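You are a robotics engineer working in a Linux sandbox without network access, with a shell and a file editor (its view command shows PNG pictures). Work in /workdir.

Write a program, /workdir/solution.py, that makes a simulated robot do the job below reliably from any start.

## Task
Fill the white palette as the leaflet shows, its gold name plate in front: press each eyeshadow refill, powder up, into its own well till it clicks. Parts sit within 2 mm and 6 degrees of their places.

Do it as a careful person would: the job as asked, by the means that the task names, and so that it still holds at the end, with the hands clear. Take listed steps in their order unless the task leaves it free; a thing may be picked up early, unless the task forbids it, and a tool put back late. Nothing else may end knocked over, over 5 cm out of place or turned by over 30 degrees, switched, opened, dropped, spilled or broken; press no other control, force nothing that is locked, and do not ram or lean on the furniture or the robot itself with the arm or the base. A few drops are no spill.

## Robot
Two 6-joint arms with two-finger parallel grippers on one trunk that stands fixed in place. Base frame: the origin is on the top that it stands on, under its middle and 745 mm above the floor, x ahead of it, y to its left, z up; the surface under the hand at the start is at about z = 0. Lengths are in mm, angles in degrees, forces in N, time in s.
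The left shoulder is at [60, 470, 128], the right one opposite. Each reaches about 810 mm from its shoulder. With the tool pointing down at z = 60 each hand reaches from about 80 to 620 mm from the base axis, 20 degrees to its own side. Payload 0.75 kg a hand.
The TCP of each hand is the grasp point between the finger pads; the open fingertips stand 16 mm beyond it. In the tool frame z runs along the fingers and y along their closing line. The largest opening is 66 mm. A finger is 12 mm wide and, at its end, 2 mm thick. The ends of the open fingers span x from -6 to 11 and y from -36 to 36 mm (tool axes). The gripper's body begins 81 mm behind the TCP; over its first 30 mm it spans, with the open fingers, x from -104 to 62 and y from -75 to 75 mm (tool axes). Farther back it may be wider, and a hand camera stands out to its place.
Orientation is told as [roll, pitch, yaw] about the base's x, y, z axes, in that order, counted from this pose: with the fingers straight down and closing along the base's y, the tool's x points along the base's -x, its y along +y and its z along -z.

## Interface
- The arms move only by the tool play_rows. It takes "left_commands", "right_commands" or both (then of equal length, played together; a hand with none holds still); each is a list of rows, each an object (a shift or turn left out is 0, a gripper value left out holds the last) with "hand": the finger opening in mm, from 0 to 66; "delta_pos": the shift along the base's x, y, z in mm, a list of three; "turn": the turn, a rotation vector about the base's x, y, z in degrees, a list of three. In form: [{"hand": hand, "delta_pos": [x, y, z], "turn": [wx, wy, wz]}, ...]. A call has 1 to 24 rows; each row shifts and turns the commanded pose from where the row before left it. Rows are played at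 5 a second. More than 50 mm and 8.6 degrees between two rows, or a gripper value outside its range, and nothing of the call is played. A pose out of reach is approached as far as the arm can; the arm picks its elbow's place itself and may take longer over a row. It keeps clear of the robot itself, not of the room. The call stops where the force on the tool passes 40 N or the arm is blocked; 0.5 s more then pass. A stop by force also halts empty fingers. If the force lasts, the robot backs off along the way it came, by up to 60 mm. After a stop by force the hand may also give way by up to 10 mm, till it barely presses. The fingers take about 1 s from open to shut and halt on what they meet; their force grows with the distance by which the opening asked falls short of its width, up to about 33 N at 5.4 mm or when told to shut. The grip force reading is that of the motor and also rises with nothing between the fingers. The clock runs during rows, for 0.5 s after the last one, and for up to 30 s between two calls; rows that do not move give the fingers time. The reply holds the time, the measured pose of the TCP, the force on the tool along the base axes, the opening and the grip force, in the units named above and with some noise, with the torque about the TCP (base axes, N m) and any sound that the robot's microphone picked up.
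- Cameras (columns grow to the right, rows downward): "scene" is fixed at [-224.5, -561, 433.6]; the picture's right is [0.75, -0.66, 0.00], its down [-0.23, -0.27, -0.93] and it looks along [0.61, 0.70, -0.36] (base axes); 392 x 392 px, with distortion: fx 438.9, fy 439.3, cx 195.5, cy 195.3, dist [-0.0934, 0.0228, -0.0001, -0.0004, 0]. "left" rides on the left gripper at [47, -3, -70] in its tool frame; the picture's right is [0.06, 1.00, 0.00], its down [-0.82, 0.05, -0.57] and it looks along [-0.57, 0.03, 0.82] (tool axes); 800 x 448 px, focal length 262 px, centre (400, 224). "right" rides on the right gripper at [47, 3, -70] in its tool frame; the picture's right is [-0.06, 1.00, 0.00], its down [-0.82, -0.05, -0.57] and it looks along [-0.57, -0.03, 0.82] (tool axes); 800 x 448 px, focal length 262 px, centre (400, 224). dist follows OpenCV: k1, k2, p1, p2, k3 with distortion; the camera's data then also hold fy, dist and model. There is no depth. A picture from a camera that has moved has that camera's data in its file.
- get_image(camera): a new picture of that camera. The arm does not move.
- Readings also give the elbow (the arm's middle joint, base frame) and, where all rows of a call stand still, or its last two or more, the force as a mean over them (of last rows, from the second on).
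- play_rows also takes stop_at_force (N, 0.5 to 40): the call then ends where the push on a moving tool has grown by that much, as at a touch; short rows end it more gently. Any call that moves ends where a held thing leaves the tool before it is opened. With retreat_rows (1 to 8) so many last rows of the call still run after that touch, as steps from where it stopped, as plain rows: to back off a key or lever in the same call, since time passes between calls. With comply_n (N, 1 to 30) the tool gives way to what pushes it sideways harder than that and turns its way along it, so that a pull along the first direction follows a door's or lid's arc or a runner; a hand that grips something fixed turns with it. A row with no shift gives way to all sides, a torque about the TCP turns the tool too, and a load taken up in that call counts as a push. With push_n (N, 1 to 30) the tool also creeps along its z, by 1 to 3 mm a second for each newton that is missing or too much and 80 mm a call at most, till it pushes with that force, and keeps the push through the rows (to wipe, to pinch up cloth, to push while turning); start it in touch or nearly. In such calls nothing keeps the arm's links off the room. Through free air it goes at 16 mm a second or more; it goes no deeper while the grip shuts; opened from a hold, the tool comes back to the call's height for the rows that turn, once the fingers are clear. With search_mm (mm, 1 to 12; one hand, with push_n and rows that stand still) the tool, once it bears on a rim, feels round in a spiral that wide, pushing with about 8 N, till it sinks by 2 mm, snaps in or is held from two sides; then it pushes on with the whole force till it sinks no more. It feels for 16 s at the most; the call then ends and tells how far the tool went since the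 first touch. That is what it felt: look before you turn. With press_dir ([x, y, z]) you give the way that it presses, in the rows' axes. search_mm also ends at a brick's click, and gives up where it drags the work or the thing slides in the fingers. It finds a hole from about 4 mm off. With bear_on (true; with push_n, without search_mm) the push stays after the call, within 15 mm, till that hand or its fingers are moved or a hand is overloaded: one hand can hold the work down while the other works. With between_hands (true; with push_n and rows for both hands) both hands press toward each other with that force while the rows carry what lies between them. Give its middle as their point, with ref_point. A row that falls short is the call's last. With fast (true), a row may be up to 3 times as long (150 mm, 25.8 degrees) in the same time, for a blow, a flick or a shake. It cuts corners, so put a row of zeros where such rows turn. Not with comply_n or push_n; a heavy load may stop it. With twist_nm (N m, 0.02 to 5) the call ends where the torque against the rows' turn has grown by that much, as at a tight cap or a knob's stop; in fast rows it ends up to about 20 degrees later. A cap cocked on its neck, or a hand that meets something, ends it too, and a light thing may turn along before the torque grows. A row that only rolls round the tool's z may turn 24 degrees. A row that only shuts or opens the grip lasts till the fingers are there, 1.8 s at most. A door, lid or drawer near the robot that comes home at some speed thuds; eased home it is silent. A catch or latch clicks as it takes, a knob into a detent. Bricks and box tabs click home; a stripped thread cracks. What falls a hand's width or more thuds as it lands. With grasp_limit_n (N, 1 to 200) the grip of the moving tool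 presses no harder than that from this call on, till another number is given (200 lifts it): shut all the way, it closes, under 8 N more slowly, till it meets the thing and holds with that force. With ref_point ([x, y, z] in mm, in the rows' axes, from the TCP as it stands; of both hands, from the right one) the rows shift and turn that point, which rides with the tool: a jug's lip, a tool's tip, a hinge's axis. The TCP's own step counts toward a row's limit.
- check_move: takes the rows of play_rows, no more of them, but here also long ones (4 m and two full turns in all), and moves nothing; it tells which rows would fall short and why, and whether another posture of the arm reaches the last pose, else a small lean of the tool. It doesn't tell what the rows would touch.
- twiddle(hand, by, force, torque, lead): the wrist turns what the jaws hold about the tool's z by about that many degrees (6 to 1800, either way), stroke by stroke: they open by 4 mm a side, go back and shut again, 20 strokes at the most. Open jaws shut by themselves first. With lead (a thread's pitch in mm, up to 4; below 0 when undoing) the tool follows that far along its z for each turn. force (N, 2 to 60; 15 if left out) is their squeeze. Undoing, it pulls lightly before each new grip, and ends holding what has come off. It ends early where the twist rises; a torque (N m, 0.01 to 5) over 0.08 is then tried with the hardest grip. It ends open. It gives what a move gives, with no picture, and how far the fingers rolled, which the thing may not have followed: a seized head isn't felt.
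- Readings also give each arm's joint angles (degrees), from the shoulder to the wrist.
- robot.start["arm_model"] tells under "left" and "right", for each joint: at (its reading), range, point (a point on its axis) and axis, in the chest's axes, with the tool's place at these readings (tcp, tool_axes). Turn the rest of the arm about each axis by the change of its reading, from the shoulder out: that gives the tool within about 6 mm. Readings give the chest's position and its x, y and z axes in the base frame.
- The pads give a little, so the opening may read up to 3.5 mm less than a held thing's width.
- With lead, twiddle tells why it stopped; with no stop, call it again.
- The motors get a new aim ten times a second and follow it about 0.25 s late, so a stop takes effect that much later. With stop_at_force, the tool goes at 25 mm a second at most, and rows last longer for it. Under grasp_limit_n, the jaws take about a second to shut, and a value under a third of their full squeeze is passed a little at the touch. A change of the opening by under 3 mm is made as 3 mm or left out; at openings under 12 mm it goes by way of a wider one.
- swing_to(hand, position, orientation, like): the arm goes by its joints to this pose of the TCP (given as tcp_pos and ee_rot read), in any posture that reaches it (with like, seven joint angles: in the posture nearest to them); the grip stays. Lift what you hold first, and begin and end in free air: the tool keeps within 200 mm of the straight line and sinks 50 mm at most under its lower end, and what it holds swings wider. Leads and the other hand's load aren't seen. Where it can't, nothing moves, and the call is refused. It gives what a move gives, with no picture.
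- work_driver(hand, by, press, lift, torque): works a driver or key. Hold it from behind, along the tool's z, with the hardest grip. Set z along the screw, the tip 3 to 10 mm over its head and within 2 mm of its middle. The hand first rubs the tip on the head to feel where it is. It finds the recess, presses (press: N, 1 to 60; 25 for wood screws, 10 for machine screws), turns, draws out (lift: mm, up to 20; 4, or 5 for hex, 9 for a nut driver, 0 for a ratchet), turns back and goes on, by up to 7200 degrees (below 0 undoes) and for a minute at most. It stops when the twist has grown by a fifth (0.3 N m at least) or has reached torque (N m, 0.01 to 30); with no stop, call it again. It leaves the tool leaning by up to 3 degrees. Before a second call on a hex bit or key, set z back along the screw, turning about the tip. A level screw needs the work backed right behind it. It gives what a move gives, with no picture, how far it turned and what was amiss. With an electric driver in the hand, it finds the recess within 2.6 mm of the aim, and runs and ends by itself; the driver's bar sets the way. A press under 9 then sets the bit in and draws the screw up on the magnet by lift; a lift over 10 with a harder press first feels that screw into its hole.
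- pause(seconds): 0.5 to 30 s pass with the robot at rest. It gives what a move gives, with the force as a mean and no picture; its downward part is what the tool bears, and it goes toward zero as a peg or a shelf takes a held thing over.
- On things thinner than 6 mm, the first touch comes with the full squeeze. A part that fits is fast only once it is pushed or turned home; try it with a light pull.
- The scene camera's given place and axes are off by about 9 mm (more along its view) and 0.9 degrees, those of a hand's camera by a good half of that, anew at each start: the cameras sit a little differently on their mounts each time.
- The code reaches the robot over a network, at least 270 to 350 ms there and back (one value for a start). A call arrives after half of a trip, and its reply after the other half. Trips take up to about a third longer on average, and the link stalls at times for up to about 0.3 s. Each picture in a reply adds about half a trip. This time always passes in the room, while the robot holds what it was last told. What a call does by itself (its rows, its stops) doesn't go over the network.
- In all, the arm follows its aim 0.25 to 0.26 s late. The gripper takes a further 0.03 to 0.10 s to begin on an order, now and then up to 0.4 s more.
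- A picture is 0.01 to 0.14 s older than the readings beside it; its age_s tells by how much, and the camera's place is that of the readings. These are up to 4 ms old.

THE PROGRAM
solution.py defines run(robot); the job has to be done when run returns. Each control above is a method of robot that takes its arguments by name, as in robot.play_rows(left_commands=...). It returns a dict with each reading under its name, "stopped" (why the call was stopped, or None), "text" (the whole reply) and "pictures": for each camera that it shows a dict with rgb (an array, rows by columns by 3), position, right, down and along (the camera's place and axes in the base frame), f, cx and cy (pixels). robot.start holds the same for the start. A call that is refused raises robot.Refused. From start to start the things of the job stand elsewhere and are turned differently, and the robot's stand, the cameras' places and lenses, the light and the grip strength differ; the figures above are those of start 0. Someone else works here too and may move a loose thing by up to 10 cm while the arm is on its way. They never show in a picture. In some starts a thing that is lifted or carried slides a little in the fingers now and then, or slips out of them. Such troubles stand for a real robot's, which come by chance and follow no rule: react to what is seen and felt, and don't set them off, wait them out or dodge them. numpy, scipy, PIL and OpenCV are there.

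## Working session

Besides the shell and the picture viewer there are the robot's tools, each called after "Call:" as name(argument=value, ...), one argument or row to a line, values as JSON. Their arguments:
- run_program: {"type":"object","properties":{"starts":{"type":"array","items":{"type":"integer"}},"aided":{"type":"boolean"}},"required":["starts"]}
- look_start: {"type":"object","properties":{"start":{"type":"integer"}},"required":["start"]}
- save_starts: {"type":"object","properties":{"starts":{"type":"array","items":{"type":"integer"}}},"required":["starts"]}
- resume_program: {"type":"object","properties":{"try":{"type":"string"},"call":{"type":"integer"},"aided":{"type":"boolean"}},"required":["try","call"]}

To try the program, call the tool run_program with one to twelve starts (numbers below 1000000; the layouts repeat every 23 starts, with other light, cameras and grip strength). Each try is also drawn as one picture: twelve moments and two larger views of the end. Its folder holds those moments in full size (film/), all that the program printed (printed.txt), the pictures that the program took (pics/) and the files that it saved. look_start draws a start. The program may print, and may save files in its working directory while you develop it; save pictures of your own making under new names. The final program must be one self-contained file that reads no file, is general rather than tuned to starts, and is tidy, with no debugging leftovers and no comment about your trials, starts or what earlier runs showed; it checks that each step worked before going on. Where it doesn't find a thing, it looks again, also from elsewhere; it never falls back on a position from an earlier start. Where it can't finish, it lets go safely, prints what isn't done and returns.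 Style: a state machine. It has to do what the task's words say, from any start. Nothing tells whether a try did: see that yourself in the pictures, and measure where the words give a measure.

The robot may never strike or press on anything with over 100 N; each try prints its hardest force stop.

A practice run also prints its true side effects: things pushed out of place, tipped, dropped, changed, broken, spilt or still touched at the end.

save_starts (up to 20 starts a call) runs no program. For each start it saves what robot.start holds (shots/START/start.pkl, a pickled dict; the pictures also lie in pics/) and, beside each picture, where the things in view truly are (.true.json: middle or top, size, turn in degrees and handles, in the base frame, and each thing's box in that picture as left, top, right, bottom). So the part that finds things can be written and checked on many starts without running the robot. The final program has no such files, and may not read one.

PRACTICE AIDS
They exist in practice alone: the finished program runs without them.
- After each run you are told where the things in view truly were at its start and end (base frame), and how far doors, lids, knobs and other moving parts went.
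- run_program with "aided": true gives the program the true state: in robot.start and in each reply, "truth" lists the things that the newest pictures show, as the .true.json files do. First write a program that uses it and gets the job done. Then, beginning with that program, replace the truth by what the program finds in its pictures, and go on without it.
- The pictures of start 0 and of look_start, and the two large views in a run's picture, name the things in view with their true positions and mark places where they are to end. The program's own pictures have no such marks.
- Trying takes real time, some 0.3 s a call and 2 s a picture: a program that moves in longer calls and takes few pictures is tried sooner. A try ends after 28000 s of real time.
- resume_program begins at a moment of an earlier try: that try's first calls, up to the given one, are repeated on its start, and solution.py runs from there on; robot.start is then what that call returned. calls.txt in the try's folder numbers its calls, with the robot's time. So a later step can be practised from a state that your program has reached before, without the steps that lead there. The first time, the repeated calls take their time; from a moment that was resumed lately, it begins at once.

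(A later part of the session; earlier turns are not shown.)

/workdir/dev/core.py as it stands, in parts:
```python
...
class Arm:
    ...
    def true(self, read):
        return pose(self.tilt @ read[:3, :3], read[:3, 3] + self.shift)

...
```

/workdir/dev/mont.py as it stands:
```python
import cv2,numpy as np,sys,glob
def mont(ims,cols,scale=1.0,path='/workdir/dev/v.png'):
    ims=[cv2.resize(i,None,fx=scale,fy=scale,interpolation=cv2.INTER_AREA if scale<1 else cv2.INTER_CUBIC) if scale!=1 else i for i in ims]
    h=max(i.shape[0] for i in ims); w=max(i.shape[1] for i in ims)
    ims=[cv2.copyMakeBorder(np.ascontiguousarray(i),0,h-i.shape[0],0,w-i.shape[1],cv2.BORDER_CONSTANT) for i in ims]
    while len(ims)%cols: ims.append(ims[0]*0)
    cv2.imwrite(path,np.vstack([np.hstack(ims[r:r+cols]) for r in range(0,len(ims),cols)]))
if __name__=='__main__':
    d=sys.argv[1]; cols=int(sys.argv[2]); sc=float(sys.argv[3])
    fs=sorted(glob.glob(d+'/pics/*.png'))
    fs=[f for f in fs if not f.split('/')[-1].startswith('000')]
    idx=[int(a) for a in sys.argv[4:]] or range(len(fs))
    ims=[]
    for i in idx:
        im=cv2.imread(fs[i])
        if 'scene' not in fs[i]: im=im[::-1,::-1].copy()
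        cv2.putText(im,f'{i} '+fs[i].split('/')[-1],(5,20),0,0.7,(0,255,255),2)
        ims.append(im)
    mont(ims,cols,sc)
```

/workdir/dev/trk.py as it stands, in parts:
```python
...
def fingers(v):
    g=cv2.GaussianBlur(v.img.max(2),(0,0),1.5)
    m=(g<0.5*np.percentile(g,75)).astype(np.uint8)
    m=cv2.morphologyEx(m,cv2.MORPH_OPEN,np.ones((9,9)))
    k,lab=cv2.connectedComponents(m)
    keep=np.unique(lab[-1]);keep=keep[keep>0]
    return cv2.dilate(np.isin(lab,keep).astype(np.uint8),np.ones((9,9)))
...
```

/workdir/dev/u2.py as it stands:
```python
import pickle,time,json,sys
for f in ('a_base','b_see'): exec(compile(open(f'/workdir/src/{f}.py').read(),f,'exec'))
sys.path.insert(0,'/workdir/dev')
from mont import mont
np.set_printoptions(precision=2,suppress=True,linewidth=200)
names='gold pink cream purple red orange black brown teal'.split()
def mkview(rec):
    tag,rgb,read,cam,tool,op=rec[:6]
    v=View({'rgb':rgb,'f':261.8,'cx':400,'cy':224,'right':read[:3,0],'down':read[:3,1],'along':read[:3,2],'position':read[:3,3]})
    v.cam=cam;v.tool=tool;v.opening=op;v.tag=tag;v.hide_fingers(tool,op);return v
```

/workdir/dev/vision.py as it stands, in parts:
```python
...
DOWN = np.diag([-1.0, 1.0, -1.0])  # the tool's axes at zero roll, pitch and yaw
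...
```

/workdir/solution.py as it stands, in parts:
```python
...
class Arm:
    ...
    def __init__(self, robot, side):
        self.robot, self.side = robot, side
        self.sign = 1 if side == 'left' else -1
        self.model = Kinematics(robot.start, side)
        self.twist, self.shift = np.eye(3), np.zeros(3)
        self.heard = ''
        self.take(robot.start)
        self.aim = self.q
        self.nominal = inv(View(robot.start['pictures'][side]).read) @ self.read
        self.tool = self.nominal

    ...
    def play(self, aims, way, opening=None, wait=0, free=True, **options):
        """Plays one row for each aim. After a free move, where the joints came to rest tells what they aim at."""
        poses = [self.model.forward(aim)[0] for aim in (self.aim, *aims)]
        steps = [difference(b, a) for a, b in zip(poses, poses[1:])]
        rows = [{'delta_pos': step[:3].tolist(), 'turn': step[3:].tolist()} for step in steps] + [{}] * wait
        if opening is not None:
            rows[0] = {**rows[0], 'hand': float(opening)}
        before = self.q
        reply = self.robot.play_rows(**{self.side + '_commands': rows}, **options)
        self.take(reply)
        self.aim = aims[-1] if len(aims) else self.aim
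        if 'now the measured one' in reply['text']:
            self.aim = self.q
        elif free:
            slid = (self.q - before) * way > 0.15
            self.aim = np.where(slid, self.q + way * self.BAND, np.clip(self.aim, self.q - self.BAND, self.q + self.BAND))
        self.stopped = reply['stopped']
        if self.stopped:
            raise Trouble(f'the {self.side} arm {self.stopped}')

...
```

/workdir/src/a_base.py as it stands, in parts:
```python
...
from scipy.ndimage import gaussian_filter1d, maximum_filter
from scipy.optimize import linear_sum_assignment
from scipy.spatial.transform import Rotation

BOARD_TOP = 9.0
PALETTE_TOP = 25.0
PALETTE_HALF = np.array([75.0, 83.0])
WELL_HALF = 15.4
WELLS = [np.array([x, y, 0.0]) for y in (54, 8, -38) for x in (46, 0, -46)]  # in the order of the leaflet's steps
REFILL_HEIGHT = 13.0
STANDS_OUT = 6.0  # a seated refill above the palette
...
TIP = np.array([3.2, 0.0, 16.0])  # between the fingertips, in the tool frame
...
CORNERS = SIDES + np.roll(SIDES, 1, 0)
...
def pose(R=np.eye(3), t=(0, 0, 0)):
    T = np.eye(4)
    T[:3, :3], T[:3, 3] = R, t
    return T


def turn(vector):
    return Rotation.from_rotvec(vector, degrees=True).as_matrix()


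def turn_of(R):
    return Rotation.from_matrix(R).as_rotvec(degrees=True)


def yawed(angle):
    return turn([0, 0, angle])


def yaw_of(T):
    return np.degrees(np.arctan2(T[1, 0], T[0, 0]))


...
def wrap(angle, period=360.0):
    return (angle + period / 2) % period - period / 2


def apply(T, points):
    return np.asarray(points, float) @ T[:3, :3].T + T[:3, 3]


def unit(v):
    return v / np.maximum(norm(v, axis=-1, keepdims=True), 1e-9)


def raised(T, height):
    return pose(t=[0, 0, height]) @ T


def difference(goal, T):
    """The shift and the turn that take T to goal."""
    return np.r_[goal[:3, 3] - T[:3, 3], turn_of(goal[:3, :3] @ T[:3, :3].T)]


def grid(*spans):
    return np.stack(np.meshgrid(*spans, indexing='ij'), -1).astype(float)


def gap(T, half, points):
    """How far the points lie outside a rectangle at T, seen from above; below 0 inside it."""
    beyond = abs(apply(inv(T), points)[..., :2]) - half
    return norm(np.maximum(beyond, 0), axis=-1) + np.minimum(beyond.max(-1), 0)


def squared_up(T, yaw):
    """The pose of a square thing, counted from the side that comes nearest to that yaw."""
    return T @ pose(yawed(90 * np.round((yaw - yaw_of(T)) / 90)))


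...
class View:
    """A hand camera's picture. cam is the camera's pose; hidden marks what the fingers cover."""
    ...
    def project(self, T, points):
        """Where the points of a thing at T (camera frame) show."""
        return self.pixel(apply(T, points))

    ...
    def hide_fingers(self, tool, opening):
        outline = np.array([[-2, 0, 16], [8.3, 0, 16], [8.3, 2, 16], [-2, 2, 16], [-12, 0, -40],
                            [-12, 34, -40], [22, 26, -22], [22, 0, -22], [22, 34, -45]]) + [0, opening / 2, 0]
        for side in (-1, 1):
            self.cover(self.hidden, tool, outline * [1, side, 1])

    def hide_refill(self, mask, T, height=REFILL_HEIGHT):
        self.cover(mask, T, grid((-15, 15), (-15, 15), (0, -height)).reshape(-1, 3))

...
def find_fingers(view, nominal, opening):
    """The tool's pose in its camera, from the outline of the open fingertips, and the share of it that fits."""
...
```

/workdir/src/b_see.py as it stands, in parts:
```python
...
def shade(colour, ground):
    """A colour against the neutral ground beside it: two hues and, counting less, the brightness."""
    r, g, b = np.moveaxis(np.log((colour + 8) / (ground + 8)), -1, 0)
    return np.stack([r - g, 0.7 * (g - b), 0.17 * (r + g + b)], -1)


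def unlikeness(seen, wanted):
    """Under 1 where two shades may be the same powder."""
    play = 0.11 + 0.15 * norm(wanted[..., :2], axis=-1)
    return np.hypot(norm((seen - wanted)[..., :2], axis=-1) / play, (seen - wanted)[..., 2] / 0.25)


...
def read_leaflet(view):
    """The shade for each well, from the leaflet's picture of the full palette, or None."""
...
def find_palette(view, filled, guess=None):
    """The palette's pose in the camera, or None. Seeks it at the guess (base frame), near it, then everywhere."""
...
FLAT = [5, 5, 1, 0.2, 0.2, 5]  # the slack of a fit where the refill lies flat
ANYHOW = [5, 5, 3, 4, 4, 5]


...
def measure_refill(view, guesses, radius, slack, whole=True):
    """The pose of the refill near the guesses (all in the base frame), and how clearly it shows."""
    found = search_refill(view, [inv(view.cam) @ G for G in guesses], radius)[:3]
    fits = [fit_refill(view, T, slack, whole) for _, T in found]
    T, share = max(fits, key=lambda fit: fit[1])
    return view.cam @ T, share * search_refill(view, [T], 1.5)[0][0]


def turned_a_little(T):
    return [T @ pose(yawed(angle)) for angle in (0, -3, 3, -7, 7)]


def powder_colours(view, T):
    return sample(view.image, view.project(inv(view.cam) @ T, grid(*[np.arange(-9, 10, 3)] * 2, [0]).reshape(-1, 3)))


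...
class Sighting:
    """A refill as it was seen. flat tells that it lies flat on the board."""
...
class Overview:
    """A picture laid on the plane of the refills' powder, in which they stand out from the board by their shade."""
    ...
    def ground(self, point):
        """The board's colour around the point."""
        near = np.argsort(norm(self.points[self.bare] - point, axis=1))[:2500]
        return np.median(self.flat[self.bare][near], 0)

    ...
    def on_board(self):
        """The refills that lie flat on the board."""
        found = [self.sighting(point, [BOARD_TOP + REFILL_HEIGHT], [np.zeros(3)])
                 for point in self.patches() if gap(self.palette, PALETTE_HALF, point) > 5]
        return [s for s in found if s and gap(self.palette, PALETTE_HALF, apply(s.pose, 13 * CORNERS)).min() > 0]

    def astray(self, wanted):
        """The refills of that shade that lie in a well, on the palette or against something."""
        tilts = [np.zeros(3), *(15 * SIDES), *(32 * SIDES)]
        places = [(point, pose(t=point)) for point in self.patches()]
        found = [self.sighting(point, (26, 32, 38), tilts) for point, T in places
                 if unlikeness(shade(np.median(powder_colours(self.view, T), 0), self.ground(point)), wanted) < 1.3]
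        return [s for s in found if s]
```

```bash
cd /workdir && df -h . | tail -1; ls runs/018_start16/pics | head -12; cat runs/018_start16/calls.txt | head -12; cat runs/016_start10/printed.txt | tail -25; cd dev; cat > t9.py <<'E'
from u2 import *
from scipy.spatial.transform import Rotation
o=[]
for s in range(26):
    try: st=pickle.load(open(f'../shots/{s}/start.pkl','rb'))
    except Exception: continue
    row=[]
    for side in ('right','left'):
        v=View(st['pictures'][side]); read=pose(Rotation.from_euler('xyz',st[side+'_ee_rot'],degrees=True).as_matrix()@DOWN,st[side+'_tcp_pos'])
        nom=inv(v.read)@read; T,q=find_fingers(v,nom,66); v.hide_fingers(T,66); v.cam=read@inv(T)
        P=find_palette(v,(),None)
        row.append('%s %.2f leaf %d pal %s'%(np.round(st[side+'_tcp_pos']),q,read_leaflet(v) is not None,None if P is None else (v.cam@P)[:3,3].round()))
    print(s,*row)
print(np.array(st['arm_model']['left']['point'])[:2],st['chest position'])
E
python3 t9.py
```

```text
/dev/vda        252G  2.3G   79G   3% /
000_left.json
000_left.png
000_right.json
000_right.png
000_scene.json
000_scene.png
004_left.json
004_left.png
007_left.json
007_left.png
013_left.json
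013_left.png
1 3.9 s play_rows
2 7.3 s play_rows
3 7.6 s get_image
4 10.4 s play_rows
5 12.1 s play_rows
6 12.3 s get_image
7 14.2 s play_rows
8 16.0 s play_rows
9 17.8 s play_rows
10 18.1 s get_image
11 21.2 s play_rows
12 21.5 s get_image
14.8 [  7.8 -11.2  -6.6]
[298.36 127.74  25.  ] -89.80509728455128
dict_keys(['stopped', 'text', 't', 'left_tcp_pos', 'left_ee_rot', 'left_wrist_force', 'left_mean force', 'left_torque', 'left_opening', 'left_gripper_force', 'left_joint angles', 'left_elbow', 'right_tcp_pos', 'right_ee_rot', 'right_wrist_force', 'right_mean force', 'right_torque', 'right_opening', 'right_gripper_force', 'right_joint angles', 'right_elbow', "left joints allow a turn about the tool's z of", 'chest position', 'chest axes', 'truth', 'pictures'])
t: 37.1
left_tcp_pos: [283.9, 125.1, 103.9]
left_ee_rot: [-0.9, 0.7, -89.6]
left_wrist_force: [-0.2, 0.2, -6.4]
left_mean force: [0.34, 0.29, -6.46]
left_torque: [-0.26, -0.12, 0.0]
left_opening: 31.8
left_gripper_force: 0.0
left_joint angles: [56.8, 14.4, 0.0, 95.1, 0.3, 71.6, -32.9]
left_elbow: [132.0, 359.1, 404.1]
right_tcp_pos: [258.9, -353.2, 226.6]
right_ee_rot: [1.1, -0.5, -0.1]
right_wrist_force: [2.7, 2.4, 0.5]
right_mean force: [2.38, 1.57, 0.03]
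right_torque: [0.02, -0.06, -0.06]
right_opening: 66.0
right_gripper_force: 0.0
right_joint angles: [29.8, -25.0, 0.0, 114.8, 0.7, 89.3, 29.9]
right_elbow: [-2.9, -505.8, 424.9]
left joints allow a turn about the tool's z of: [140.0, -200.0]
chest position: [-0.1, -0.1, 128.0]
chest axes: [[1.0, 0.0, 0.0], [0.0, 1.0, 0.0], [0.0, 0.0, 1.0]]
0 [ 271. -103.  276.] 1.00 leaf 1 pal [284.  11.  29.] [306. 178. 284.] 1.00 leaf 0 pal None
1 [282. -65. 267.] 1.00 leaf 1 pal [272.  54.  24.] [308. 176. 289.] 1.00 leaf 0 pal None
2 [ 309. -281.  322.] 1.00 leaf 1 pal None [284.  60. 271.] 1.00 leaf 0 pal None
3 [283. -64. 273.] 1.00 leaf 1 pal [286.  58.  26.] [295. 197. 286.] 1.00 leaf 0 pal [298.  70.  26.]
4 [ 313. -166.  224.] 1.00 leaf 1 pal [294. -23.  23.] [347.  70. 222.] 0.90 leaf 0 pal [289. -15.  24.]
5 [ 294. -199.  288.] 0.84 leaf 1 pal None [337. 112. 221.] 1.00 leaf 0 pal None
6 [ 365. -204.  223.] 1.00 leaf 0 pal None [340. 101. 221.] 1.00 leaf 0 pal None
7 [ 321. -149.  274.] 0.98 leaf 1 pal None [317. 160. 269.] 0.98 leaf 0 pal None
8 [352. -38. 221.] 1.00 leaf 1 pal None [343. 286. 281.] 1.00 leaf 0 pal None
9 [ 338. -108.  256.] 1.00 leaf 1 pal None [335. 118. 265.] 1.00 leaf 1 pal None
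10 [290. -12. 222.] 1.00 leaf 1 pal None [296. 297. 331.] 1.00 leaf 0 pal [293. 130.  24.]
11 [350. -54. 220.] 0.84 leaf 1 pal None [307. 178. 273.] 0.97 leaf 1 pal None
12 [ 366. -202.  224.] 0.98 leaf 0 pal [271. -59.  27.] [349.  63. 222.] 1.00 leaf 0 pal [283. -69.  29.]
13 [ 339. -244.  223.] 0.98 leaf 1 pal None [290.  19. 220.] 1.00 leaf 1 pal [296. -77.  22.]
14 [287. -44. 252.] 0.93 leaf 1 pal [296.  54.  22.] [325. 264. 256.] 1.00 leaf 0 pal None
15 [345. -77. 221.] 1.00 leaf 1 pal None [357. 218. 222.] 1.00 leaf 0 pal None
16 [352. -35. 220.] 0.97 leaf 1 pal None [325. 264. 290.] 0.83 leaf 0 pal None
17 [ 317. -158.  270.] 0.98 leaf 1 pal None [320. 151. 223.] 1.00 leaf 0 pal None
18 [ 335. -115.  257.] 0.98 leaf 1 pal [288.  20.  24.] [325. 141. 269.] 1.00 leaf 0 pal [264.   3.  35.]
19 [ 396. -470.  204.] 1.00 leaf 0 pal None [273. 227. 326.] 1.00 leaf 1 pal [266. 137.  26.]
20 [ 324. -142.  222.] 1.00 leaf 0 pal None [311. 170. 261.] 1.00 leaf 0 pal None
21 [ 360. -313.  224.] 1.00 leaf 0 pal None [349.  59. 221.] 1.00 leaf 0 pal None
22 [351. -46. 220.] 0.98 leaf 0 pal None [366. 202. 223.] 1.00 leaf 0 pal None
23 [ 323. -145.  223.] 1.00 leaf 1 pal None [333. 120. 223.] 1.00 leaf 1 pal None
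24 [351. -48. 222.] 0.98 leaf 1 pal None [287. 208. 314.] 1.00 leaf 0 pal [281.  70.  22.]
25 [ 329. -258.  247.] 1.00 leaf 0 pal None [290.  20. 221.] 0.93 leaf 0 pal None
[[ 60. 470. -48.]
 [ 60. 470.   0.]] [-0.1, 0.0, 128.1]
```

```bash
cd /workdir && cat > src/c_arm.py <<'E'


# ---------------------------------------------------------------- the arms

TRAVEL_HEIGHT = 60.0  # of the fingertips


class Trouble(Exception):
    """A step did not go as it should."""


def hand_at(point, heading=0.0, lean=0.0):
    """The tool's pose with its fingertips at the point, leaning toward its camera's side."""
    R = yawed(heading) @ turn([0, -lean, 0]) @ DOWN
    return pose(R, np.asarray(point, float) - R @ TIP)


def heading_of(hand):
    return yaw_of(hand @ pose(DOWN))


def at_least(hand, height):
    """The hand's pose, raised as far as it takes to have the fingertips at that height."""
    return raised(hand, max(0.0, height - apply(hand, TIP)[2]))


class Kinematics:
    JOINTS = [0, 1, 3, 4, 5, 6]  # the third of the seven readings is fixed

    def __init__(self, start, side):
        model = {key: np.array(value) for key, value in start['arm_model'][side].items()}
        chest = pose(np.array(start['chest axes']).T, start['chest position'])
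        self.at = model['at'][self.JOINTS]
        self.limits = model['range'][self.JOINTS]
        self.points = apply(chest, model['point'][self.JOINTS])
        self.axes = unit(model['axis'][self.JOINTS]) @ chest[:3, :3].T
        self.tool = chest @ pose(Rotation.from_matrix(model['tool_axes'].T).as_matrix(), model['tcp'])

    def forward(self, q):
        """The tool's pose and its Jacobian."""
        T, axes, points = np.eye(4), [], []
        for axis, point, R in zip(self.axes, self.points, turn(self.axes * (q - self.at)[:, None])):
            axes.append(T[:3, :3] @ axis)
            points.append(apply(T, point))
            T = T @ pose(R, point - R @ point)
        T = T @ self.tool
        return T, np.vstack([np.radians(np.cross(axes, T[:3, 3] - points)).T, np.transpose(axes)])

    def inverse(self, goal, q):
        """The joint angles near q that reach the goal, or None."""
        q = np.array(q, float)
        for _ in range(20):
            T, J = self.forward(q)
            error = difference(goal, T)
            if abs(error).max() < 2e-3:
                return q
            step = np.linalg.solve(J.T @ J + 1e-4 * np.eye(6), J.T @ error)
            q += step * min(1, 20 / abs(step).max())
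        return None


class Arm:
    """One arm with its camera. Poses in and out are true ones: the readings as corrected by what the camera saw.

    Friction lets each joint trail its aim by up to BAND, so every move aims that far beyond its goal.
    """
    BAND = np.array([0.17, 1.4, 0.32, 0.22, 0.3, 0.25])

    def __init__(self, robot, side, sounds):
        self.robot, self.side, self.sounds = robot, side, sounds
        self.sign = 1 if side == 'left' else -1
        self.model = Kinematics(robot.start, side)
        self.shoulder = self.model.points[1]
        self.twist, self.shift = np.eye(3), np.zeros(3)
        self.take(robot.start)
        self.aim = self.q
        self.nominal = inv(View(robot.start['pictures'][side]).read) @ self.read
        self.tool, self.tool_fit = self.nominal, 0.0  # the tool in its camera, and how well the fingers showed it

    # ---- readings and pictures

    def take(self, reply):
        read = {key[len(self.side) + 1:]: value for key, value in reply.items() if key.startswith(self.side)}
        self.read = pose(Rotation.from_euler('xyz', read['ee_rot'], degrees=True).as_matrix() @ DOWN, read['tcp_pos'])
        angles = np.array(read['joint angles'])[Kinematics.JOINTS]
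        self.q = self.model.inverse(self.read, angles)
        if self.q is None:
            self.q = angles
        self.opening = read['opening']
        self.listen(reply)

    def listen(self, reply):
        self.sounds += [text for text in reply.get('text', '').splitlines() if text.startswith('heard')]

    def corrected(self, read):
        return pose(self.twist @ read[:3, :3], read[:3, 3] + self.shift)

    def as_read(self, T):
        return pose(self.twist.T @ T[:3, :3], T[:3, 3] - self.shift)

    @property
    def now(self):
        return self.corrected(self.read)

    def look(self):
        reply = self.robot.get_image(camera=self.side)
        self.listen(reply)
        return self.view_of(reply)

    def view_of(self, reply):
        view = View(reply['pictures'][self.side])
        if self.tool_fit < 0.8 and self.opening > 60:
            self.tool, self.tool_fit = max(find_fingers(view, self.nominal, self.opening),
                                           (self.tool, self.tool_fit), key=lambda fit: fit[1])
        view.hide_fingers(self.tool, self.opening)
        return self.place(view)

    def place(self, view):
        view.cam = self.corrected(view.read @ self.nominal) @ inv(self.tool)
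        return view

    def level(self, view, palette):
        """Corrects tilt and height by the palette (camera frame), which lies flat. Returns its pose."""
        self.twist = turn(np.degrees(np.cross((view.cam @ palette)[:3, 2], [0, 0, 1]))) @ self.twist
        self.shift[2] += PALETTE_TOP - (self.place(view).cam @ palette)[2, 3]
        return self.place(view).cam @ palette

    # ---- reach

    def bearing(self, T):
        """The direction from the shoulder to the pose."""
        x, y, _ = T[:3, 3] - self.shoulder
        return np.degrees(np.arctan2(y, x))

    def roll(self, hand):
        return wrap(heading_of(hand) - self.bearing(hand))

    def solve(self, goal, q):
        """The joint angles for a pose that is within reach, or None."""
        q = self.model.inverse(self.as_read(goal), q)
        if q is None or q[2] < 12 or (q < self.model.limits[:, 0] + 3).any() or (q > self.model.limits[:, 1] - 3).any():
            return None
        return q

    def strain(self, *goals):
        """How awkward the worst of the poses is; infinite for a nearly straight arm or a wound-up wrist."""
        worst = 0.0
        for goal in goals:
            seed = [-self.sign * self.bearing(goal), 30, 50, 0, 100, self.sign * self.roll(goal)]
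            q = self.solve(goal, seed) if abs(seed[5]) < 140 else None
            if q is None or q[2] < 26:
                return np.inf
            worst = max(worst, max(0, 48 - q[2]) / 15 + (q[5] / 110) ** 2)
        return worst

    def path(self, goals, step):
        """The joint angles on the way through the goals. The way arcs round the shoulder, so it stays within reach."""
        T, path = self.now, [self.q]
        for goal in goals:
            swing = self.bearing(goal) - self.bearing(T)
            spin = swing + self.roll(goal) - self.roll(T)
            rest = turn_of(yawed(-spin) @ goal[:3, :3] @ T[:3, :3].T)
            a, b = T[:3, 3] - self.shoulder, yawed(-swing) @ (goal[:3, 3] - self.shoulder)
            count = 1 + int(max(norm(goal[:3, 3] - T[:3, 3]) / step, (abs(spin) / 1.5 + norm(rest)) / min(3.8, step / 2)))
            for part in np.arange(1, count + 1) / count:
                point = self.shoulder + yawed(swing * part) @ (a + (b - a) * part)
                path.append(self.solve(pose(yawed(spin * part) @ turn(rest * part) @ T[:3, :3], point), path[-1]))
                if path[-1] is None:
                    raise Trouble(f'the {self.side} arm cannot reach {goal[:3, 3].round()}')
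            T = goal
        return np.array(path)

    # ---- moves

    def play(self, aims, way, opening=None, wait=0, free=True):
        """Plays one row for each aim. After a free move, where the joints came to rest tells what they aim at."""
        poses = [self.model.forward(aim)[0] for aim in (self.aim, *aims)]
        steps = [difference(b, a) for a, b in zip(poses, poses[1:])]
        rows = [{'delta_pos': step[:3].tolist(), 'turn': step[3:].tolist()} for step in steps] + [{}] * wait
        if opening is not None:
            rows[0] = {**rows[0], 'hand': float(opening)}
        before = self.q
        try:
            reply = self.robot.play_rows(**{self.side + '_commands': rows})
        except self.robot.Refused as refusal:
            self.aim = self.q
            raise Trouble(f'a move was refused: {refusal}')
        self.take(reply)
        self.aim = aims[-1] if len(aims) else self.aim
        if reply['stopped'] or 'now the measured one' in reply['text']:
            self.aim = self.q
        elif free:
            slid = (self.q - before) * way > 0.15
            self.aim = np.where(slid, self.q + way * self.BAND, np.clip(self.aim, self.q - self.BAND, self.q + self.BAND))
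        if reply['stopped']:
            raise Trouble(f"the {self.side} arm stopped: {reply['stopped']}")

    def move(self, *goals, step=22.0, opening=None, down=False):
        """Moves through the goals. With down, the hand is meant to bear on something and the shoulder keeps leaning."""
        path = self.path(goals, step)
        ways = np.clip(np.diff(path, axis=0) / 0.15, -1, 1)
        if down:
            ways[:, 1] = 1
        aims = np.r_[path[:1] + ways[:1] * self.BAND, path[1:] + ways * self.BAND]
        for k in range(0, len(aims), 24):
            self.play(aims[k:k + 24], ways[min(k + 22, len(ways) - 1)], opening, free=not down)

    def grip(self, opening):
        self.play([], np.zeros(6), opening, wait=3, free=False)

    def rise(self, height=TRAVEL_HEIGHT):
        if apply(self.now, TIP)[2] < height - 8:
            self.move(at_least(self.now, height), step=10)

    def travel(self, goal, opening=None):
        """Goes to the goal above all that lies on the board."""
        way = [goal]
        if norm(difference(goal, self.now)[[0, 1, 5]]) > 25:
            self.rise()
            way = [at_least(goal, TRAVEL_HEIGHT)] + way * int(apply(goal, TIP)[2] < TRAVEL_HEIGHT)
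        self.move(*way, step=28, opening=opening)

    def park(self):
        """Goes up and out to its own side."""
        goal = hand_at(self.shoulder * [1, 1, 0] + [240, -20 * self.sign, 170])
        if norm(goal[:3, 3] - self.now[:3, 3]) > 60:
            self.travel(goal)
E
cat > src/d_job.py <<'E'


# ---------------------------------------------------------------- planning a carry

LEANS = {0: 0.0, 12: 0.5, 24: 1.6, 33: 4.0}  # a leaning hand reaches farther, at that cost
RELAY_COST = 3.0  # of setting a refill down for the other hand
GRIP_DEPTH = 5.5  # of the fingertips below the powder
SEAT = pose(t=[0, 0, STANDS_OUT])
QUARTERS = [pose(yawed(angle)) for angle in (0, 90, 180, 270)]

# The refill goes in tilted, its lowest corner first, and slides into the well's corner, which sets it right.
# Each stage gives how far that corner is short of the well's corner and how high it is above the palette.
TILT = 9.0
OVER, NEAR, IN = [(15, 36)], [(13, 25), (9, 13)], [(4.5, -1), (-1, -3.2), (-2.5, -8.7)]


def grasp(refill, lean):
    return refill @ hand_at([0, 0, -GRIP_DEPTH], 0, lean)


def insertion(arm, well, held, stages):
    """The hand's poses at these stages. The leading corner is the one farthest from the shoulder."""
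    away = np.r_[np.sign((well[:3, 3] - arm.shoulder) @ well[:3, :2]), 0]
    R = turn(TILT * np.cross([0, 0, 1], away))
    corner = R @ (15 * away - [0, 0, REFILL_HEIGHT])
    return [well @ pose(R, (WELL_HALF - short) * away + [0, 0, height] - corner) @ inv(held) for short, height in stages]


def cheapest(options):
    return min(options, key=lambda option: option[0], default=(np.inf, None))


def way_into(arm, well, held):
    """The cost and the pose of the well, counted from the side from which the arm fills it best."""
    return cheapest((arm.strain(*insertion(arm, well @ Q, held, OVER + IN[-1:])), well @ Q) for Q in QUARTERS)


def way_onto(arm, spots, held):
    """The cost and the pose of the first of the spots on which the arm can set its refill down."""
    for spot in spots:
        cost, place = cheapest((arm.strain(raised(spot @ Q, 40) @ inv(held)), spot @ Q) for Q in QUARTERS)
        if cost < np.inf:
            return cost, place
    return np.inf, None


def finger_room(hand, opening, obstacles):
    """How far the open fingers stay from the obstacles, each a top's pose with its half sizes."""
    outline = [[x, side * (opening / 2 + y), z] for x in (-3, 3, 9) for side in (-1, 1) for y, z in ((0, 16), (2, 16), (6, 9))]
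    points = apply(hand, outline)
    return min(gap(T, half, points[points[:, 2] < T[2, 3] - 1]).min(initial=20) for T, half in obstacles)


@dataclass
class Pick:
    arm: Arm
    refill: np.ndarray  # counted from the side that the hand faces
    lean: float
    opening: float
    relay: bool


# ---------------------------------------------------------------- the job

FACING = -90.0  # the palette's yaw with its name plate toward the robot
WALL = np.array([0, -15.0, -5.0])  # where the fingertips take the palette: between two wells, near its middle
POSTS = [(230, 170, 170), (290, 20, 170), (370, 190, 160), (200, 60, 190), (300, 130, 150), (220, 290, 170), (380, 300, 160)]
MOST_TRIES = 10
MOST_TROUBLES = 40


class Job:
    """The state machine. Each state is a method that returns the next one; any Trouble leads to recover."""

    def __init__(self, robot):
        self.robot = robot
        self.sounds = []
        self.arms = [Arm(robot, side, self.sounds) for side in ('right', 'left')]
        self.arm = self.arms[0]  # the one at work
        self.leaflet = None  # the printed shade for each well
        self.misprint = {}  # for each well, how its refill's shade differs from the printed one
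        self.palette = None
        self.loose = {}  # for each well, the last sighting of its refill
        self.filled = set()  # the wells that hold their refills
        self.clicked = set()
        self.given_up = {}
        self.k = None  # the number of the well at hand
        self.last_place = None  # of its refill
        self.pick = None
        self.held = None  # the pose, in the tool frame, of what the hand holds
        self.tries = Counter()

    def run(self):
        state = self.begin
        while state:
            try:
                state = state()
            except Trouble as trouble:
                print(f'{state.__name__}: {trouble}')
                state = self.recover if self.may_try('troubles', MOST_TROUBLES) else None
        self.finish()

    def may_try(self, what, most):
        self.tries[what] += 1
        return self.tries[what] <= most

    def use(self, arm):
        """Clears the way for that arm."""
        for other in self.arms:
            if other is not arm:
                self.arm = other
                other.park()
        self.arm = arm

    # ---- what is known and seen

    def well(self, k):
        return self.palette @ pose(t=WELLS[k])

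    def shades(self):
        return self.leaflet + (np.median(list(self.misprint.values()), 0) if len(self.misprint) > 2 else 0)

    def well_for(self, tint):
        """The well to which a refill of that shade belongs, or None."""
        unlike = unlikeness(tint, self.shades())
        return int(unlike.argmin()) if unlike.min() < 1.4 else None

    def obstacles(self):
        refills = [s.pose for k, s in self.loose.items() if k != self.k] + [self.well(k) @ SEAT for k in self.filled]
        return [(self.palette, PALETTE_HALF)] + [(T, 15.0) for T in refills]

    def free_spots(self):
        """Clear places among the things on the board, those nearest to both arms first."""
        things = self.obstacles() + [(self.last_place, 15.0)]
        corners = np.vstack([apply(T, CORNERS * np.r_[half * np.ones(2), 0]) for T, half in things])
        low, high = corners.min(0) + 10, corners.max(0) - 10
        points = grid(np.arange(low[0], high[0], 8), np.arange(low[1], high[1], 8), [BOARD_TOP + REFILL_HEIGHT]).reshape(-1, 3)
        room = np.min([gap(T, half, points) for T, half in things[:-1]], 0)
        reach = np.max([norm(points - arm.shoulder, axis=1) for arm in self.arms], 0)
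        best = np.argsort(reach + 8 * np.maximum(0, 38 - room))
        return [pose(self.palette[:3, :3], points[n]) for n in best[room[best] > 24][:60:6]]

    def look(self):
        view = self.arm.look()
        if self.held is not None:
            view.fingers = view.hidden.copy()
            view.hide_refill(view.hidden, self.arm.tool @ self.held)
        return view

    def see_palette(self, view):
        T = find_palette(view, self.filled, self.palette)
        if T is not None:
            self.palette = self.arm.level(view, T)
        return T is not None

    def take_stock(self, view):
        """Notes all that the view shows: the leaflet, the palette and the refills."""
        if self.leaflet is None:
            self.leaflet = read_leaflet(view)
        palette_seen = self.see_palette(view)
        if self.palette is None or self.leaflet is None:
            return
        overview = Overview(view, self.palette)
        for sighting in sorted(overview.on_board(), key=lambda s: s.clearness):
            k = self.well_for(sighting.shade)
            if k is not None and k not in self.filled:
                self.loose[k] = sighting
                self.misprint[k] = sighting.shade - self.leaflet[k]
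        if self.k is None or self.k in self.loose or self.k in self.filled or self.held is not None:
            return
        if palette_seen and self.lies_in_well(view, self.k) and self.tries['press', self.k] < 2:
            self.filled.add(self.k)
            return
        for sighting in sorted(overview.astray(self.shades()[self.k]), key=lambda s: s.clearness):
            if self.well_for(sighting.shade) == self.k:
                self.loose[self.k] = sighting

    def lies_in_well(self, view, k):
        """Whether the view shows the right refill in that well, powder up."""
        seat = self.well(k) @ SEAT
        T, clearness = measure_refill(view, [seat], 4, FLAT, whole=False)
        tint = shade(np.median(powder_colours(view, T), 0), Overview(view, self.palette).ground(seat[:3, 3]))
        return clearness > Overview.CLEAR and norm((T - seat)[:2, 3]) < 3 and unlikeness(tint, self.shades()).argmin() == k

    def check_hold(self, view):
        """Follows the refill where it has slid in the fingers. Returns whether it is still held well."""
        if not 25 < self.arm.opening < 34:
            raise Trouble('the refill is no longer in the fingers')
        view.hidden, known = view.fingers, self.arm.tool @ self.held
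        guesses = [view.cam @ known @ pose(turn([0, angle, 0]), [0, 0, z]) for angle in (0, -10, 10) for z in (0, -3)]
        T, clearness = measure_refill(view, guesses, 4, SLIDING)
        T = inv(view.cam) @ T
        if norm(view.project(T, 13 * CORNERS) - view.project(known, 13 * CORNERS), axis=1).mean() > 2.5:
            self.held = inv(self.arm.tool) @ T
        slide = difference(self.held, inv(grasp(np.eye(4), self.pick.lean)))
        return clearness > Overview.CLEAR and norm(slide[:3]) < 8 and norm(slide[3:]) < 15

    def plan(self, arms):
        """The best way for one of the arms to take the refill at hand, or None."""
        sighting, obstacles, spots = self.loose[self.k], self.obstacles(), self.free_spots()
        options = []
        for arm, lean in itertools.product(arms, LEANS):
            held = inv(grasp(np.eye(4), lean))
            direct = way_into(arm, self.well(self.k), held)[0] if sighting.flat else np.inf
            relay = way_onto(arm, spots[:1], held)[0] + RELAY_COST
            for refill in (sighting.pose @ Q for Q in QUARTERS):
                hand = grasp(refill, lean)
                cost = LEANS[lean] + min(direct, relay) + arm.strain(hand, raised(hand, 75))
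                for opening, tight in ((44, 0), (38, 0.6)):
                    crowding = max(0, 7 - finger_room(hand, opening, obstacles)) / 2
                    options.append((cost + tight + crowding, Pick(arm, refill, lean, opening, relay < direct)))
        cost, pick = cheapest(options)
        return pick if cost < np.inf else None

    # ---- states: getting ready

    def begin(self):
        for self.arm in self.arms:
            self.take_stock(self.arm.view_of(self.robot.start))
        return self.survey

    def posts(self):
        """The places from which to look about: above where a refill was lost, then on both sides of the palette."""
        if self.last_place is not None:
            for turned, height in ((0, 100), (70, 120), (-70, 120)):
                point = np.r_[self.last_place[:2, 3], height]
                hands = [hand_at(point, self.arm.bearing(self.last_place) + turned, lean) for lean in LEANS]
                yield from [(self.arm, hand) for hand in hands if self.arm.strain(hand) < np.inf][:1]
        middle = np.mean([arm.now[1, 3] for arm in self.arms])
        if self.palette is None:
            yield self.arms[int(middle > 0)], hand_at([240, middle, 170])
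        for (x, aside, z), arm in itertools.product(POSTS, self.arms):
            yield arm, hand_at([x, (middle if self.palette is None else self.palette[1, 3]) + arm.sign * aside, z])

    def survey(self):
        """Looks from one place after another until all that is missing has been seen."""
        wanted = set(range(len(WELLS))) - self.filled if self.k is None else {self.k}
        for arm, hand in self.posts():
            if arm.strain(hand) < np.inf:
                self.use(arm)
                arm.travel(hand, opening=66)
                self.take_stock(self.look())
                if wanted <= self.filled | set(self.loose):
                    return self.choose
        if self.leaflet is None or self.palette is None:
            print('The palette or its leaflet was not found.')
            return None
        if self.k is not None and not self.may_try(('survey', self.k), 1):
            self.given_up[self.k] = 'its refill was not found'
        return self.choose

    def choose(self):
        """Takes the first well of the leaflet's order that is not done."""
        if any('snap' in sound for sound in self.sounds):
            self.filled.add(self.k)
            self.clicked.add(self.k)
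        self.sounds.clear()
        if abs(wrap(yaw_of(self.palette) - FACING)) > 11 and not self.filled and self.may_try('turn', 4):
            return self.turn_palette
        k = next((k for k in range(len(WELLS)) if k not in self.clicked and k not in self.given_up), None)
        if k != self.k:
            self.k, self.last_place = k, None
        if k is None:
            return self.inspect
        if not self.may_try(k, MOST_TRIES):
            self.given_up[k] = 'its refill did not click in after many tries'
            return self.choose
        return self.press if k in self.filled else self.locate if k in self.loose else self.survey

    def turn_palette(self):
        """Lifts the empty palette by a wall between two wells and sets it down with its name plate in front."""
        def ends(arm, side):
            hand = hand_at(WALL, side)
            return arm.strain(self.palette @ hand, raised(self.place_for_palette() @ hand, 30)), (arm, hand)

        cost, (arm, hand) = cheapest(ends(arm, side) for arm in self.arms for side in (0, 180))
        if cost == np.inf:
            raise Trouble('the palette is out of reach')
        self.use(arm)
        for height in (90, 30):
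            arm.travel(raised(self.palette @ hand, height), opening=32)
            before = self.palette
            if not self.see_palette(self.look()) or norm(difference(self.palette, before)) > height / 2:
                return self.survey
        arm.move(raised(self.palette @ hand, 12), step=6)
        arm.move(self.palette @ hand, step=5)
        arm.grip(0)
        if not 11 < arm.opening < 19:
            raise Trouble("the fingers missed the palette's wall")
        self.held = inv(arm.now) @ self.palette
        start, end = arm.now, self.place_for_palette() @ inv(self.held)
        arm.move(raised(start, 22), raised(end, 22), step=10)
        self.palette = arm.now @ self.held
        self.let_go(PALETTE_TOP)
        arm.rise(110)
        return self.choose if self.see_palette(self.look()) else self.survey

    def place_for_palette(self):
        """The palette facing the robot where it is, or just beside that where refills are in the way."""
        refills = np.array([s.pose[:3, 3] for s in self.loose.values()]).reshape(-1, 3)
        shifts = grid(*[np.arange(-24, 25, 8)] * 2, [0]).reshape(-1, 3)
        places = [pose(yawed(FACING), self.palette[:3, 3] + shift) for shift in shifts]
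        return cheapest((norm(shift) / 3 - gap(T, PALETTE_HALF, refills).min(initial=50), T) for shift, T in zip(shifts, places))[1]

    # ---- states: one refill

    def locate(self):
        """Looks at the refill from above, with the hand that is to take it."""
        self.last_place = self.loose[self.k].pose
        self.pick = self.plan(self.arms)
        del self.loose[self.k]
        if self.pick is None:
            raise Trouble('the refill or its well is out of reach')
        self.use(self.pick.arm)
        self.arm.travel(raised(grasp(self.pick.refill, self.pick.lean), 75), opening=self.pick.opening)
        self.take_stock(self.look())
        if self.k not in self.loose or norm((self.loose[self.k].pose - self.last_place)[:2, 3]) > 35:
            return self.choose
        self.last_place = self.loose[self.k].pose
        self.pick = self.plan([self.arm])
        return self.take_refill if self.pick else self.choose

    def take_refill(self):
        arm, pick, flat = self.arm, self.pick, self.loose.pop(self.k).flat

        def measure(refill, radius):
            refill, clearness = measure_refill(self.look(), turned_a_little(refill), radius, FLAT if flat else ANYHOW, flat)
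            if clearness < Overview.CLEAR:
                raise Trouble('the refill is not where it was')
            return refill

        arm.travel(raised(grasp(pick.refill, pick.lean), 28), opening=pick.opening)
        refill = measure(pick.refill, 10)
        hand = grasp(refill, pick.lean)
        arm.move(raised(hand, 13), step=6)
        arm.move(hand, step=5)
        if arm.now[2, 3] > hand[2, 3] + 1.8:
            arm.move(hand, step=5)
        arm.grip(0)
        if not 25 < arm.opening < 34:
            raise Trouble('the fingers missed the refill')
        self.held = inv(arm.now) @ measure(refill, 7)
        arm.rise()
        return self.set_down if pick.relay else self.carry

    def set_down(self):
        """Lays the refill on a clear spot of the board, for the other hand or a better grip."""
        arm = self.arm
        for last in (False, True):
            spot = way_onto(arm, self.free_spots(), self.held)[1]
            if spot is None:
                raise Trouble('there is no clear spot within reach')
            arm.travel(raised(spot, 14 if last else 40) @ inv(self.held))
            if not last:
                view = self.look()
                self.take_stock(view)
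                self.check_hold(view)
        self.last_place = spot
        self.let_go(spot[2, 3])
        arm.rise()
        self.loose[self.k] = Sighting(spot, self.shades()[self.k], 0.0, True)
        return self.choose

    def carry(self):
        """Brings the refill, tilted, to just above its well."""
        arm = self.arm
        cost, well = way_into(arm, self.well(self.k), self.held)
        if cost == np.inf or not self.may_try(('carry', self.k, self.tries[self.k]), 4):
            return self.set_down
        for stages, off in ((OVER, 25), (NEAR, 8)):
            goals = insertion(arm, well, self.held, stages)
            arm.travel(*goals) if stages is OVER else arm.move(*goals, step=5)
            view = self.look()
            if not self.see_palette(view):
                return self.seek_palette
            if not self.check_hold(view):
                return self.set_down
            well = squared_up(self.well(self.k), yaw_of(well))
            if norm(difference(insertion(arm, well, self.held, stages)[-1], arm.now)[:2]) > off:
                arm.rise()
                return self.carry
        return self.insert

    def seek_palette(self):
        """Looks for the palette from higher up, the refill in hand."""
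        self.arm.rise()
        self.arm.move(hand_at([self.palette[0, 3] - 40, self.palette[1, 3] + 60 * self.arm.sign, 140]))
        return self.carry if self.see_palette(self.look()) else self.set_down

    def insert(self):
        arm = self.arm

        def in_well():
            return inv(squared_up(self.well(self.k), yaw_of(arm.now @ self.held))) @ arm.now @ self.held

        def depth():
            """Of the two corners beside the leading one: they stay on the rim unless the refill is in."""
            return -np.sort(apply(in_well(), 15 * CORNERS - [0, 0, REFILL_HEIGHT])[:, 2])[1:3].mean()

        well = squared_up(self.well(self.k), yaw_of(arm.now @ self.held))
        goals = insertion(arm, well, self.held, IN)
        arm.move(*goals, step=2.5)
        if depth() < 1.5:
            arm.move(raised(goals[-1], -2), step=2.5, down=True)
        view = self.look()
        if self.see_palette(view) and self.check_hold(view) and depth() > 0.8 and norm(in_well()[:2, 3]) < 7 or self.sounds:
            self.last_place = self.well(self.k)
            self.held = None
            arm.grip(39)
            self.filled.add(self.k)
            arm.rise(50)
            return self.press
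        arm.rise()
        return self.carry

    def press(self):
        """Presses on the refill's rim with both fingertips until it clicks."""
        def ease(arm, Q, lean):
            hand = Q @ hand_at([0, 0, 0], 0, lean)
            change = 1 if arm is not self.arm else abs(wrap(heading_of(self.well(self.k) @ hand) - heading_of(arm.now))) / 150
            return arm.strain(raised(self.well(self.k) @ hand, 35)) + LEANS[lean] + 2 * change, (arm, hand)

        cost, (arm, hand) = cheapest(itertools.starmap(ease, itertools.product(self.arms, QUARTERS, LEANS)))
        if cost == np.inf:
            raise Trouble('the well is out of reach')
        self.use(arm)
        arm.travel(raised(self.well(self.k) @ hand, 24), opening=25)
        view = self.look()
        self.filled.remove(self.k)
        self.last_place = self.well(self.k)
        if not self.see_palette(view) or not self.lies_in_well(view, self.k) or not self.may_try(('press', self.k), 2):
            return self.choose
        self.filled.add(self.k)
        if norm((self.well(self.k) - self.last_place)[:2, 3]) > 15:
            return self.choose
        hand = self.well(self.k) @ hand
        arm.move(raised(hand, 11), step=4)
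        arm.move(raised(hand, -3 * self.tries['press', self.k]), step=2.5, down=True)
        arm.rise()
        return self.choose

    # ---- states: troubles and the end

    def let_go(self, height):
        """Lowers what the hand holds until its top is at that height, and opens the fingers a little."""
        above = (self.arm.now @ self.held)[2, 3] - height
        self.held = None
        self.arm.move(raised(self.arm.now, -above - 1), step=4)
        self.arm.grip(self.arm.opening + 12)

    def recover(self):
        """Keeps a refill that is still in the fingers; else frees the hand, so that it can look again."""
        arm = self.arm
        if self.held is not None and 25 < arm.opening < 34 and self.may_try(('keep', self.k), 3):
            arm.rise()
            return self.set_down
        self.free_hand()
        return self.survey if self.k is None else self.choose

    def free_hand(self):
        arm = self.arm
        if self.held is not None:
            self.last_place = arm.now @ self.held
            if arm.opening > 5:
                self.let_go(PALETTE_TOP if arm.opening < 20 else BOARD_TOP + REFILL_HEIGHT)
            self.held = None
        elif arm.shut:
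            arm.grip(min(66, arm.opening + 12))
        arm.rise()

    def inspect(self):
        """Looks at the palette from above; a well that does not show its refill is taken up again."""
        unseen = set(self.clicked)
        for arm, hand in self.posts_over_palette():
            self.use(arm)
            arm.travel(hand, opening=66)
            view = self.look()
            if self.see_palette(view):
                unseen = {k for k in unseen if not self.lies_in_well(view, k)}
            if not unseen:
                break
        for k in unseen:
            self.given_up[k] = 'its refill clicked, but does not show in place'
        return None

    def posts_over_palette(self):
        x, y, _ = self.palette[:3, 3]
        posts = [(arm, hand_at([x + ahead, y + arm.sign * 20, 130])) for ahead in (-20, 30) for arm in self.arms]
        return sorted((post for post in posts if post[0].strain(post[1]) < np.inf), key=lambda post: post[0] is not self.arm)

    def finish(self):
        for step in (self.free_hand, *(arm.park for arm in self.arms)):
            try:
                step()
            except Trouble as trouble:
                print(f'finish: {trouble}')
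        for k in range(len(WELLS)):
            if k in self.given_up or k not in self.clicked:
                print(f"Not done: well {k + 1}, {self.given_up.get(k, 'it was not reached')}.")
        if len(self.clicked) == len(WELLS) and not self.given_up:
            print('All refills have clicked into their wells.')


def run(robot):
    Job(robot).run()
E
python3 - <<'E'
s=open('/workdir/src/c_arm.py').read()
s=s.replace("""        self.aim = self.q
        self.nominal""","""        self.aim = self.q
        self.shut = False
        self.nominal""")
s=s.replace("""            rows[0] = {**rows[0], 'hand': float(opening)}
""","""            rows[0] = {**rows[0], 'hand': float(opening)}
            self.shut = opening == 0
""")
open('/workdir/src/c_arm.py','w').write(s)
s=open('/workdir/src/b_see.py').read()
s=s.replace("ANYHOW = [5, 5, 3, 4, 4, 5]\n","SLIDING = [5, 0.5, 4, 0.3, 6, 0.5]  # where it is between the fingers\nANYHOW = [5, 5, 3, 4, 4, 5]\n")
open('/workdir/src/b_see.py','w').write(s)
s=open('/workdir/src/a_base.py').read()
s=s.replace("from scipy.optimize import linear_sum_assignment\n","")
open('/workdir/src/a_base.py','w').write(s)
E
cat > dev/spy.py <<'E'


# ================= practice only: logging =================
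import pickle, time, traceback
np.set_printoptions(precision=1, suppress=True, linewidth=200)
NAMES = 'gold pink cream purple red orange black brown teal'.split()
LOG = open('trace.txt', 'w')
REPLIES = []
TRUTH = {}
def note(*a):
    print(*a, file=LOG, flush=True)
class Spy:
    def __init__(s, r):
        s.r = r; s.start = r.start; s.Refused = r.Refused; s.n = 0; s.t = 0; s.hook = None
        s.keep(r.start); pickle.dump(r.start, open('start.pkl', 'wb'))
    def keep(s, rep):
        for t in rep.get('truth', []): TRUTH[t['name']] = t
    def __getattr__(s, n):
        def f(**k):
            if s.hook: k = s.hook(n, k) or k
            try: rep = getattr(s.r, n)(**k)
            except s.Refused as e:
                note('   REFUSED', e); raise
            s.n += 1; s.t = rep.get('t', s.t)
            REPLIES.append((n, k, {**rep, 'pictures': {c: {a: b for a, b in p.items() if a != 'rgb'} for c, p in rep.get('pictures', {}).items()}}))
            heard = [l for l in rep['text'].splitlines() if l.startswith('heard')]
            if heard or rep.get('stopped'): note('   call', s.n, n, heard, rep.get('stopped'))
            if n == 'get_image': s.keep(rep)
            return rep
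        return f
def _wrap(name, after):
    old = getattr(Job, name)
    def f(self, *a, **k):
        r = old(self, *a, **k); after(self, r, *a); return r
    f.__name__ = name; setattr(Job, name, f)
def _state(name):
    old = getattr(Job, name)
    def f(self):
        note(f'[{self.robot.n} {self.robot.t:.0f}s] {name}', NAMES[self.k] if self.k is not None else '', self.arm.side)
        try: return old(self)
        except Trouble as e:
            note('   TROUBLE', e); raise
    f.__name__ = name; setattr(Job, name, f)
for _n in 'begin survey turn_palette locate take_refill set_down carry seek_palette insert press recover inspect finish'.split():
    if hasattr(Job, _n): _state(_n)
def _tr(self):
    t = TRUTH.get(NAMES[self.k] + ' eyeshadow refill') if self.k is not None else None
    return t and (t['centre'], t['yaw'], t['tilt'])
def _pal(self, r, v):
    t = TRUTH.get('white refill palette')
    note('     pal', self.robot.n, r and (self.palette[:2, 3], round(yaw_of(self.palette), 1), turn_of(self.arm.twist)[:2], round(self.arm.shift[2], 1)), 'true', t and (t['centre'], t['yaw']))
_wrap('see_palette', _pal)
_wrap('take_stock', lambda self, r, v: note('     stock', {NAMES[k]: tuple(s.pose[:3 - s.flat, 3].round().astype(int).tolist()) for k, s in self.loose.items()}, 'true', _tr(self)))
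_wrap('plan', lambda self, p, a: note('     plan', p and (p.arm.side, round(yaw_of(p.refill)), p.lean, p.opening, 'relay' * int(p.relay))))
_wrap('lies_in_well', lambda self, r, v, k: note('     lies', NAMES[k], r, _tr(self)))
def _hold(self, r, v):
    X = inv(squared_up(self.well(self.k), yaw_of(self.arm.now @ self.held))) @ self.arm.now @ self.held
    note('     hold', r, difference(self.held, inv(grasp(np.eye(4), self.pick.lean))), 'at', X[:3, 3], turn_of(X[:3, :3]), 'z', np.sort(apply(X, 15 * CORNERS - [0, 0, 13])[:, 2])[:3], self.arm.opening)
_wrap('check_hold', _hold)
def run(robot):
    spy = Spy(robot); t0 = time.process_time()
    try:
        job = Job(spy)
        if 'inject' in globals(): inject(job, spy)
        job.run()
        print('calls', spy.n, 't', round(spy.t), 'cpu', round(time.process_time() - t0))
    except Exception:
        note(traceback.format_exc()); raise
    finally:
        pickle.dump(REPLIES, open('replies.pkl', 'wb'))
E
cat > dev/build.sh <<'E'
#!/bin/sh
# usage: build.sh [extra dev files]
cd /workdir && cat src/a_base.py src/b_see.py src/c_arm.py src/d_job.py "$@" > solution.py && python3 -c "import ast;ast.parse(open('solution.py').read())" && wc -l solution.py
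E
chmod +x dev/build.sh; dev/build.sh dev/spy.py
cat > dev/t10.py <<'E'
import pickle,time,json
for f in ('a_base','b_see','c_arm','d_job'): exec(compile(open(f'/workdir/src/{f}.py').read(),f,'exec'))
names='gold pink cream purple red orange black brown teal'.split()
class R: Refused=KeyError
for s in (2,5,7,8,16,13):
    R.start=pickle.load(open(f'../shots/{s}/start.pkl','rb')); J=Job(R)
    tr={t['name']:t for t in json.load(open(f'../shots/{s}/pics/000_scene.true.json'))['things']}
    p=tr['white refill palette']; J.palette=pose(yawed(-90),[*p['centre'][:2],25])
    for k,n in enumerate(names):
        t=tr[n+' eyeshadow refill']; J.loose[k]=Sighting(pose(yawed(t['yaw']),[*t['centre'][:2],22]),None,1,True)
    out=[]; t0=time.time()
    for k,n in enumerate(names):
        J.k=k; J.last_place=J.loose[k].pose; p=J.plan(J.arms); o='%s:%s%d/%d/%d'%(n,p.arm.side[0],yaw_of(p.refill),p.lean,p.opening)
        if p.relay:
            spot=way_onto(p.arm,J.free_spots(),inv(grasp(np.eye(4),p.lean)))[1]; J.loose[k].pose=spot; p=J.plan(J.arms)
            o+='->(%d,%d)%s%d/%d%s'%(*spot[:2,3],p.arm.side[0],yaw_of(p.refill),p.lean,'!!'*int(p.relay))
        out.append(o); del J.loose[k]; J.filled.add(k)
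    print(s,J.palette[1,3],*out,'%.0fs'%(time.time()-t0))
E
cd dev && python3 t10.py
```

```text
1329 solution.py
2 -90.0 gold:r90/0/44 pink:r82/12/44 cream:r0/0/44 purple:r0/0/44 red:r90/24/44 orange:l-89/12/44 black:r90/24/44 brown:r0/0/44 teal:l-89/12/44 2s
5 -40.0 gold:r29/0/44 pink:r90/24/44 cream:r71/12/44 purple:r90/0/44 red:l-89/12/44 orange:l0/12/44 black:l-89/24/44 brown:r0/0/44 teal:l-89/0/44 2s
7 10.0 gold:r90/12/44 pink:l-89/12/44 cream:r0/24/44 purple:r90/0/44 red:l0/0/44 orange:l0/0/44 black:l0/12/44 brown:r90/0/44 teal:l-81/0/44 2s
8 60.0 gold:l-89/12/44 pink:l-89/0/44 cream:r0/0/44->(224,-58)l-90/0 purple:r90/12/44 red:l0/0/44 orange:l0/0/44 black:l0/0/44 brown:r87/12/44 teal:l0/0/44 2s
16 110.0 gold:l-79/0/44 pink:l-89/0/44 cream:r90/0/44->(224,-8)l-90/0 purple:l-89/24/44 red:l-41/0/44 orange:l-1/0/44 black:l0/0/44 brown:l-89/12/44 teal:l0/0/44 2s
13 -90.0 gold:r15/0/44 pink:r90/12/44 cream:r90/0/44 purple:r0/0/44 red:r90/24/44 orange:l-89/12/44 black:r90/24/44 brown:r-8/0/44 teal:l-78/12/44 1s
```

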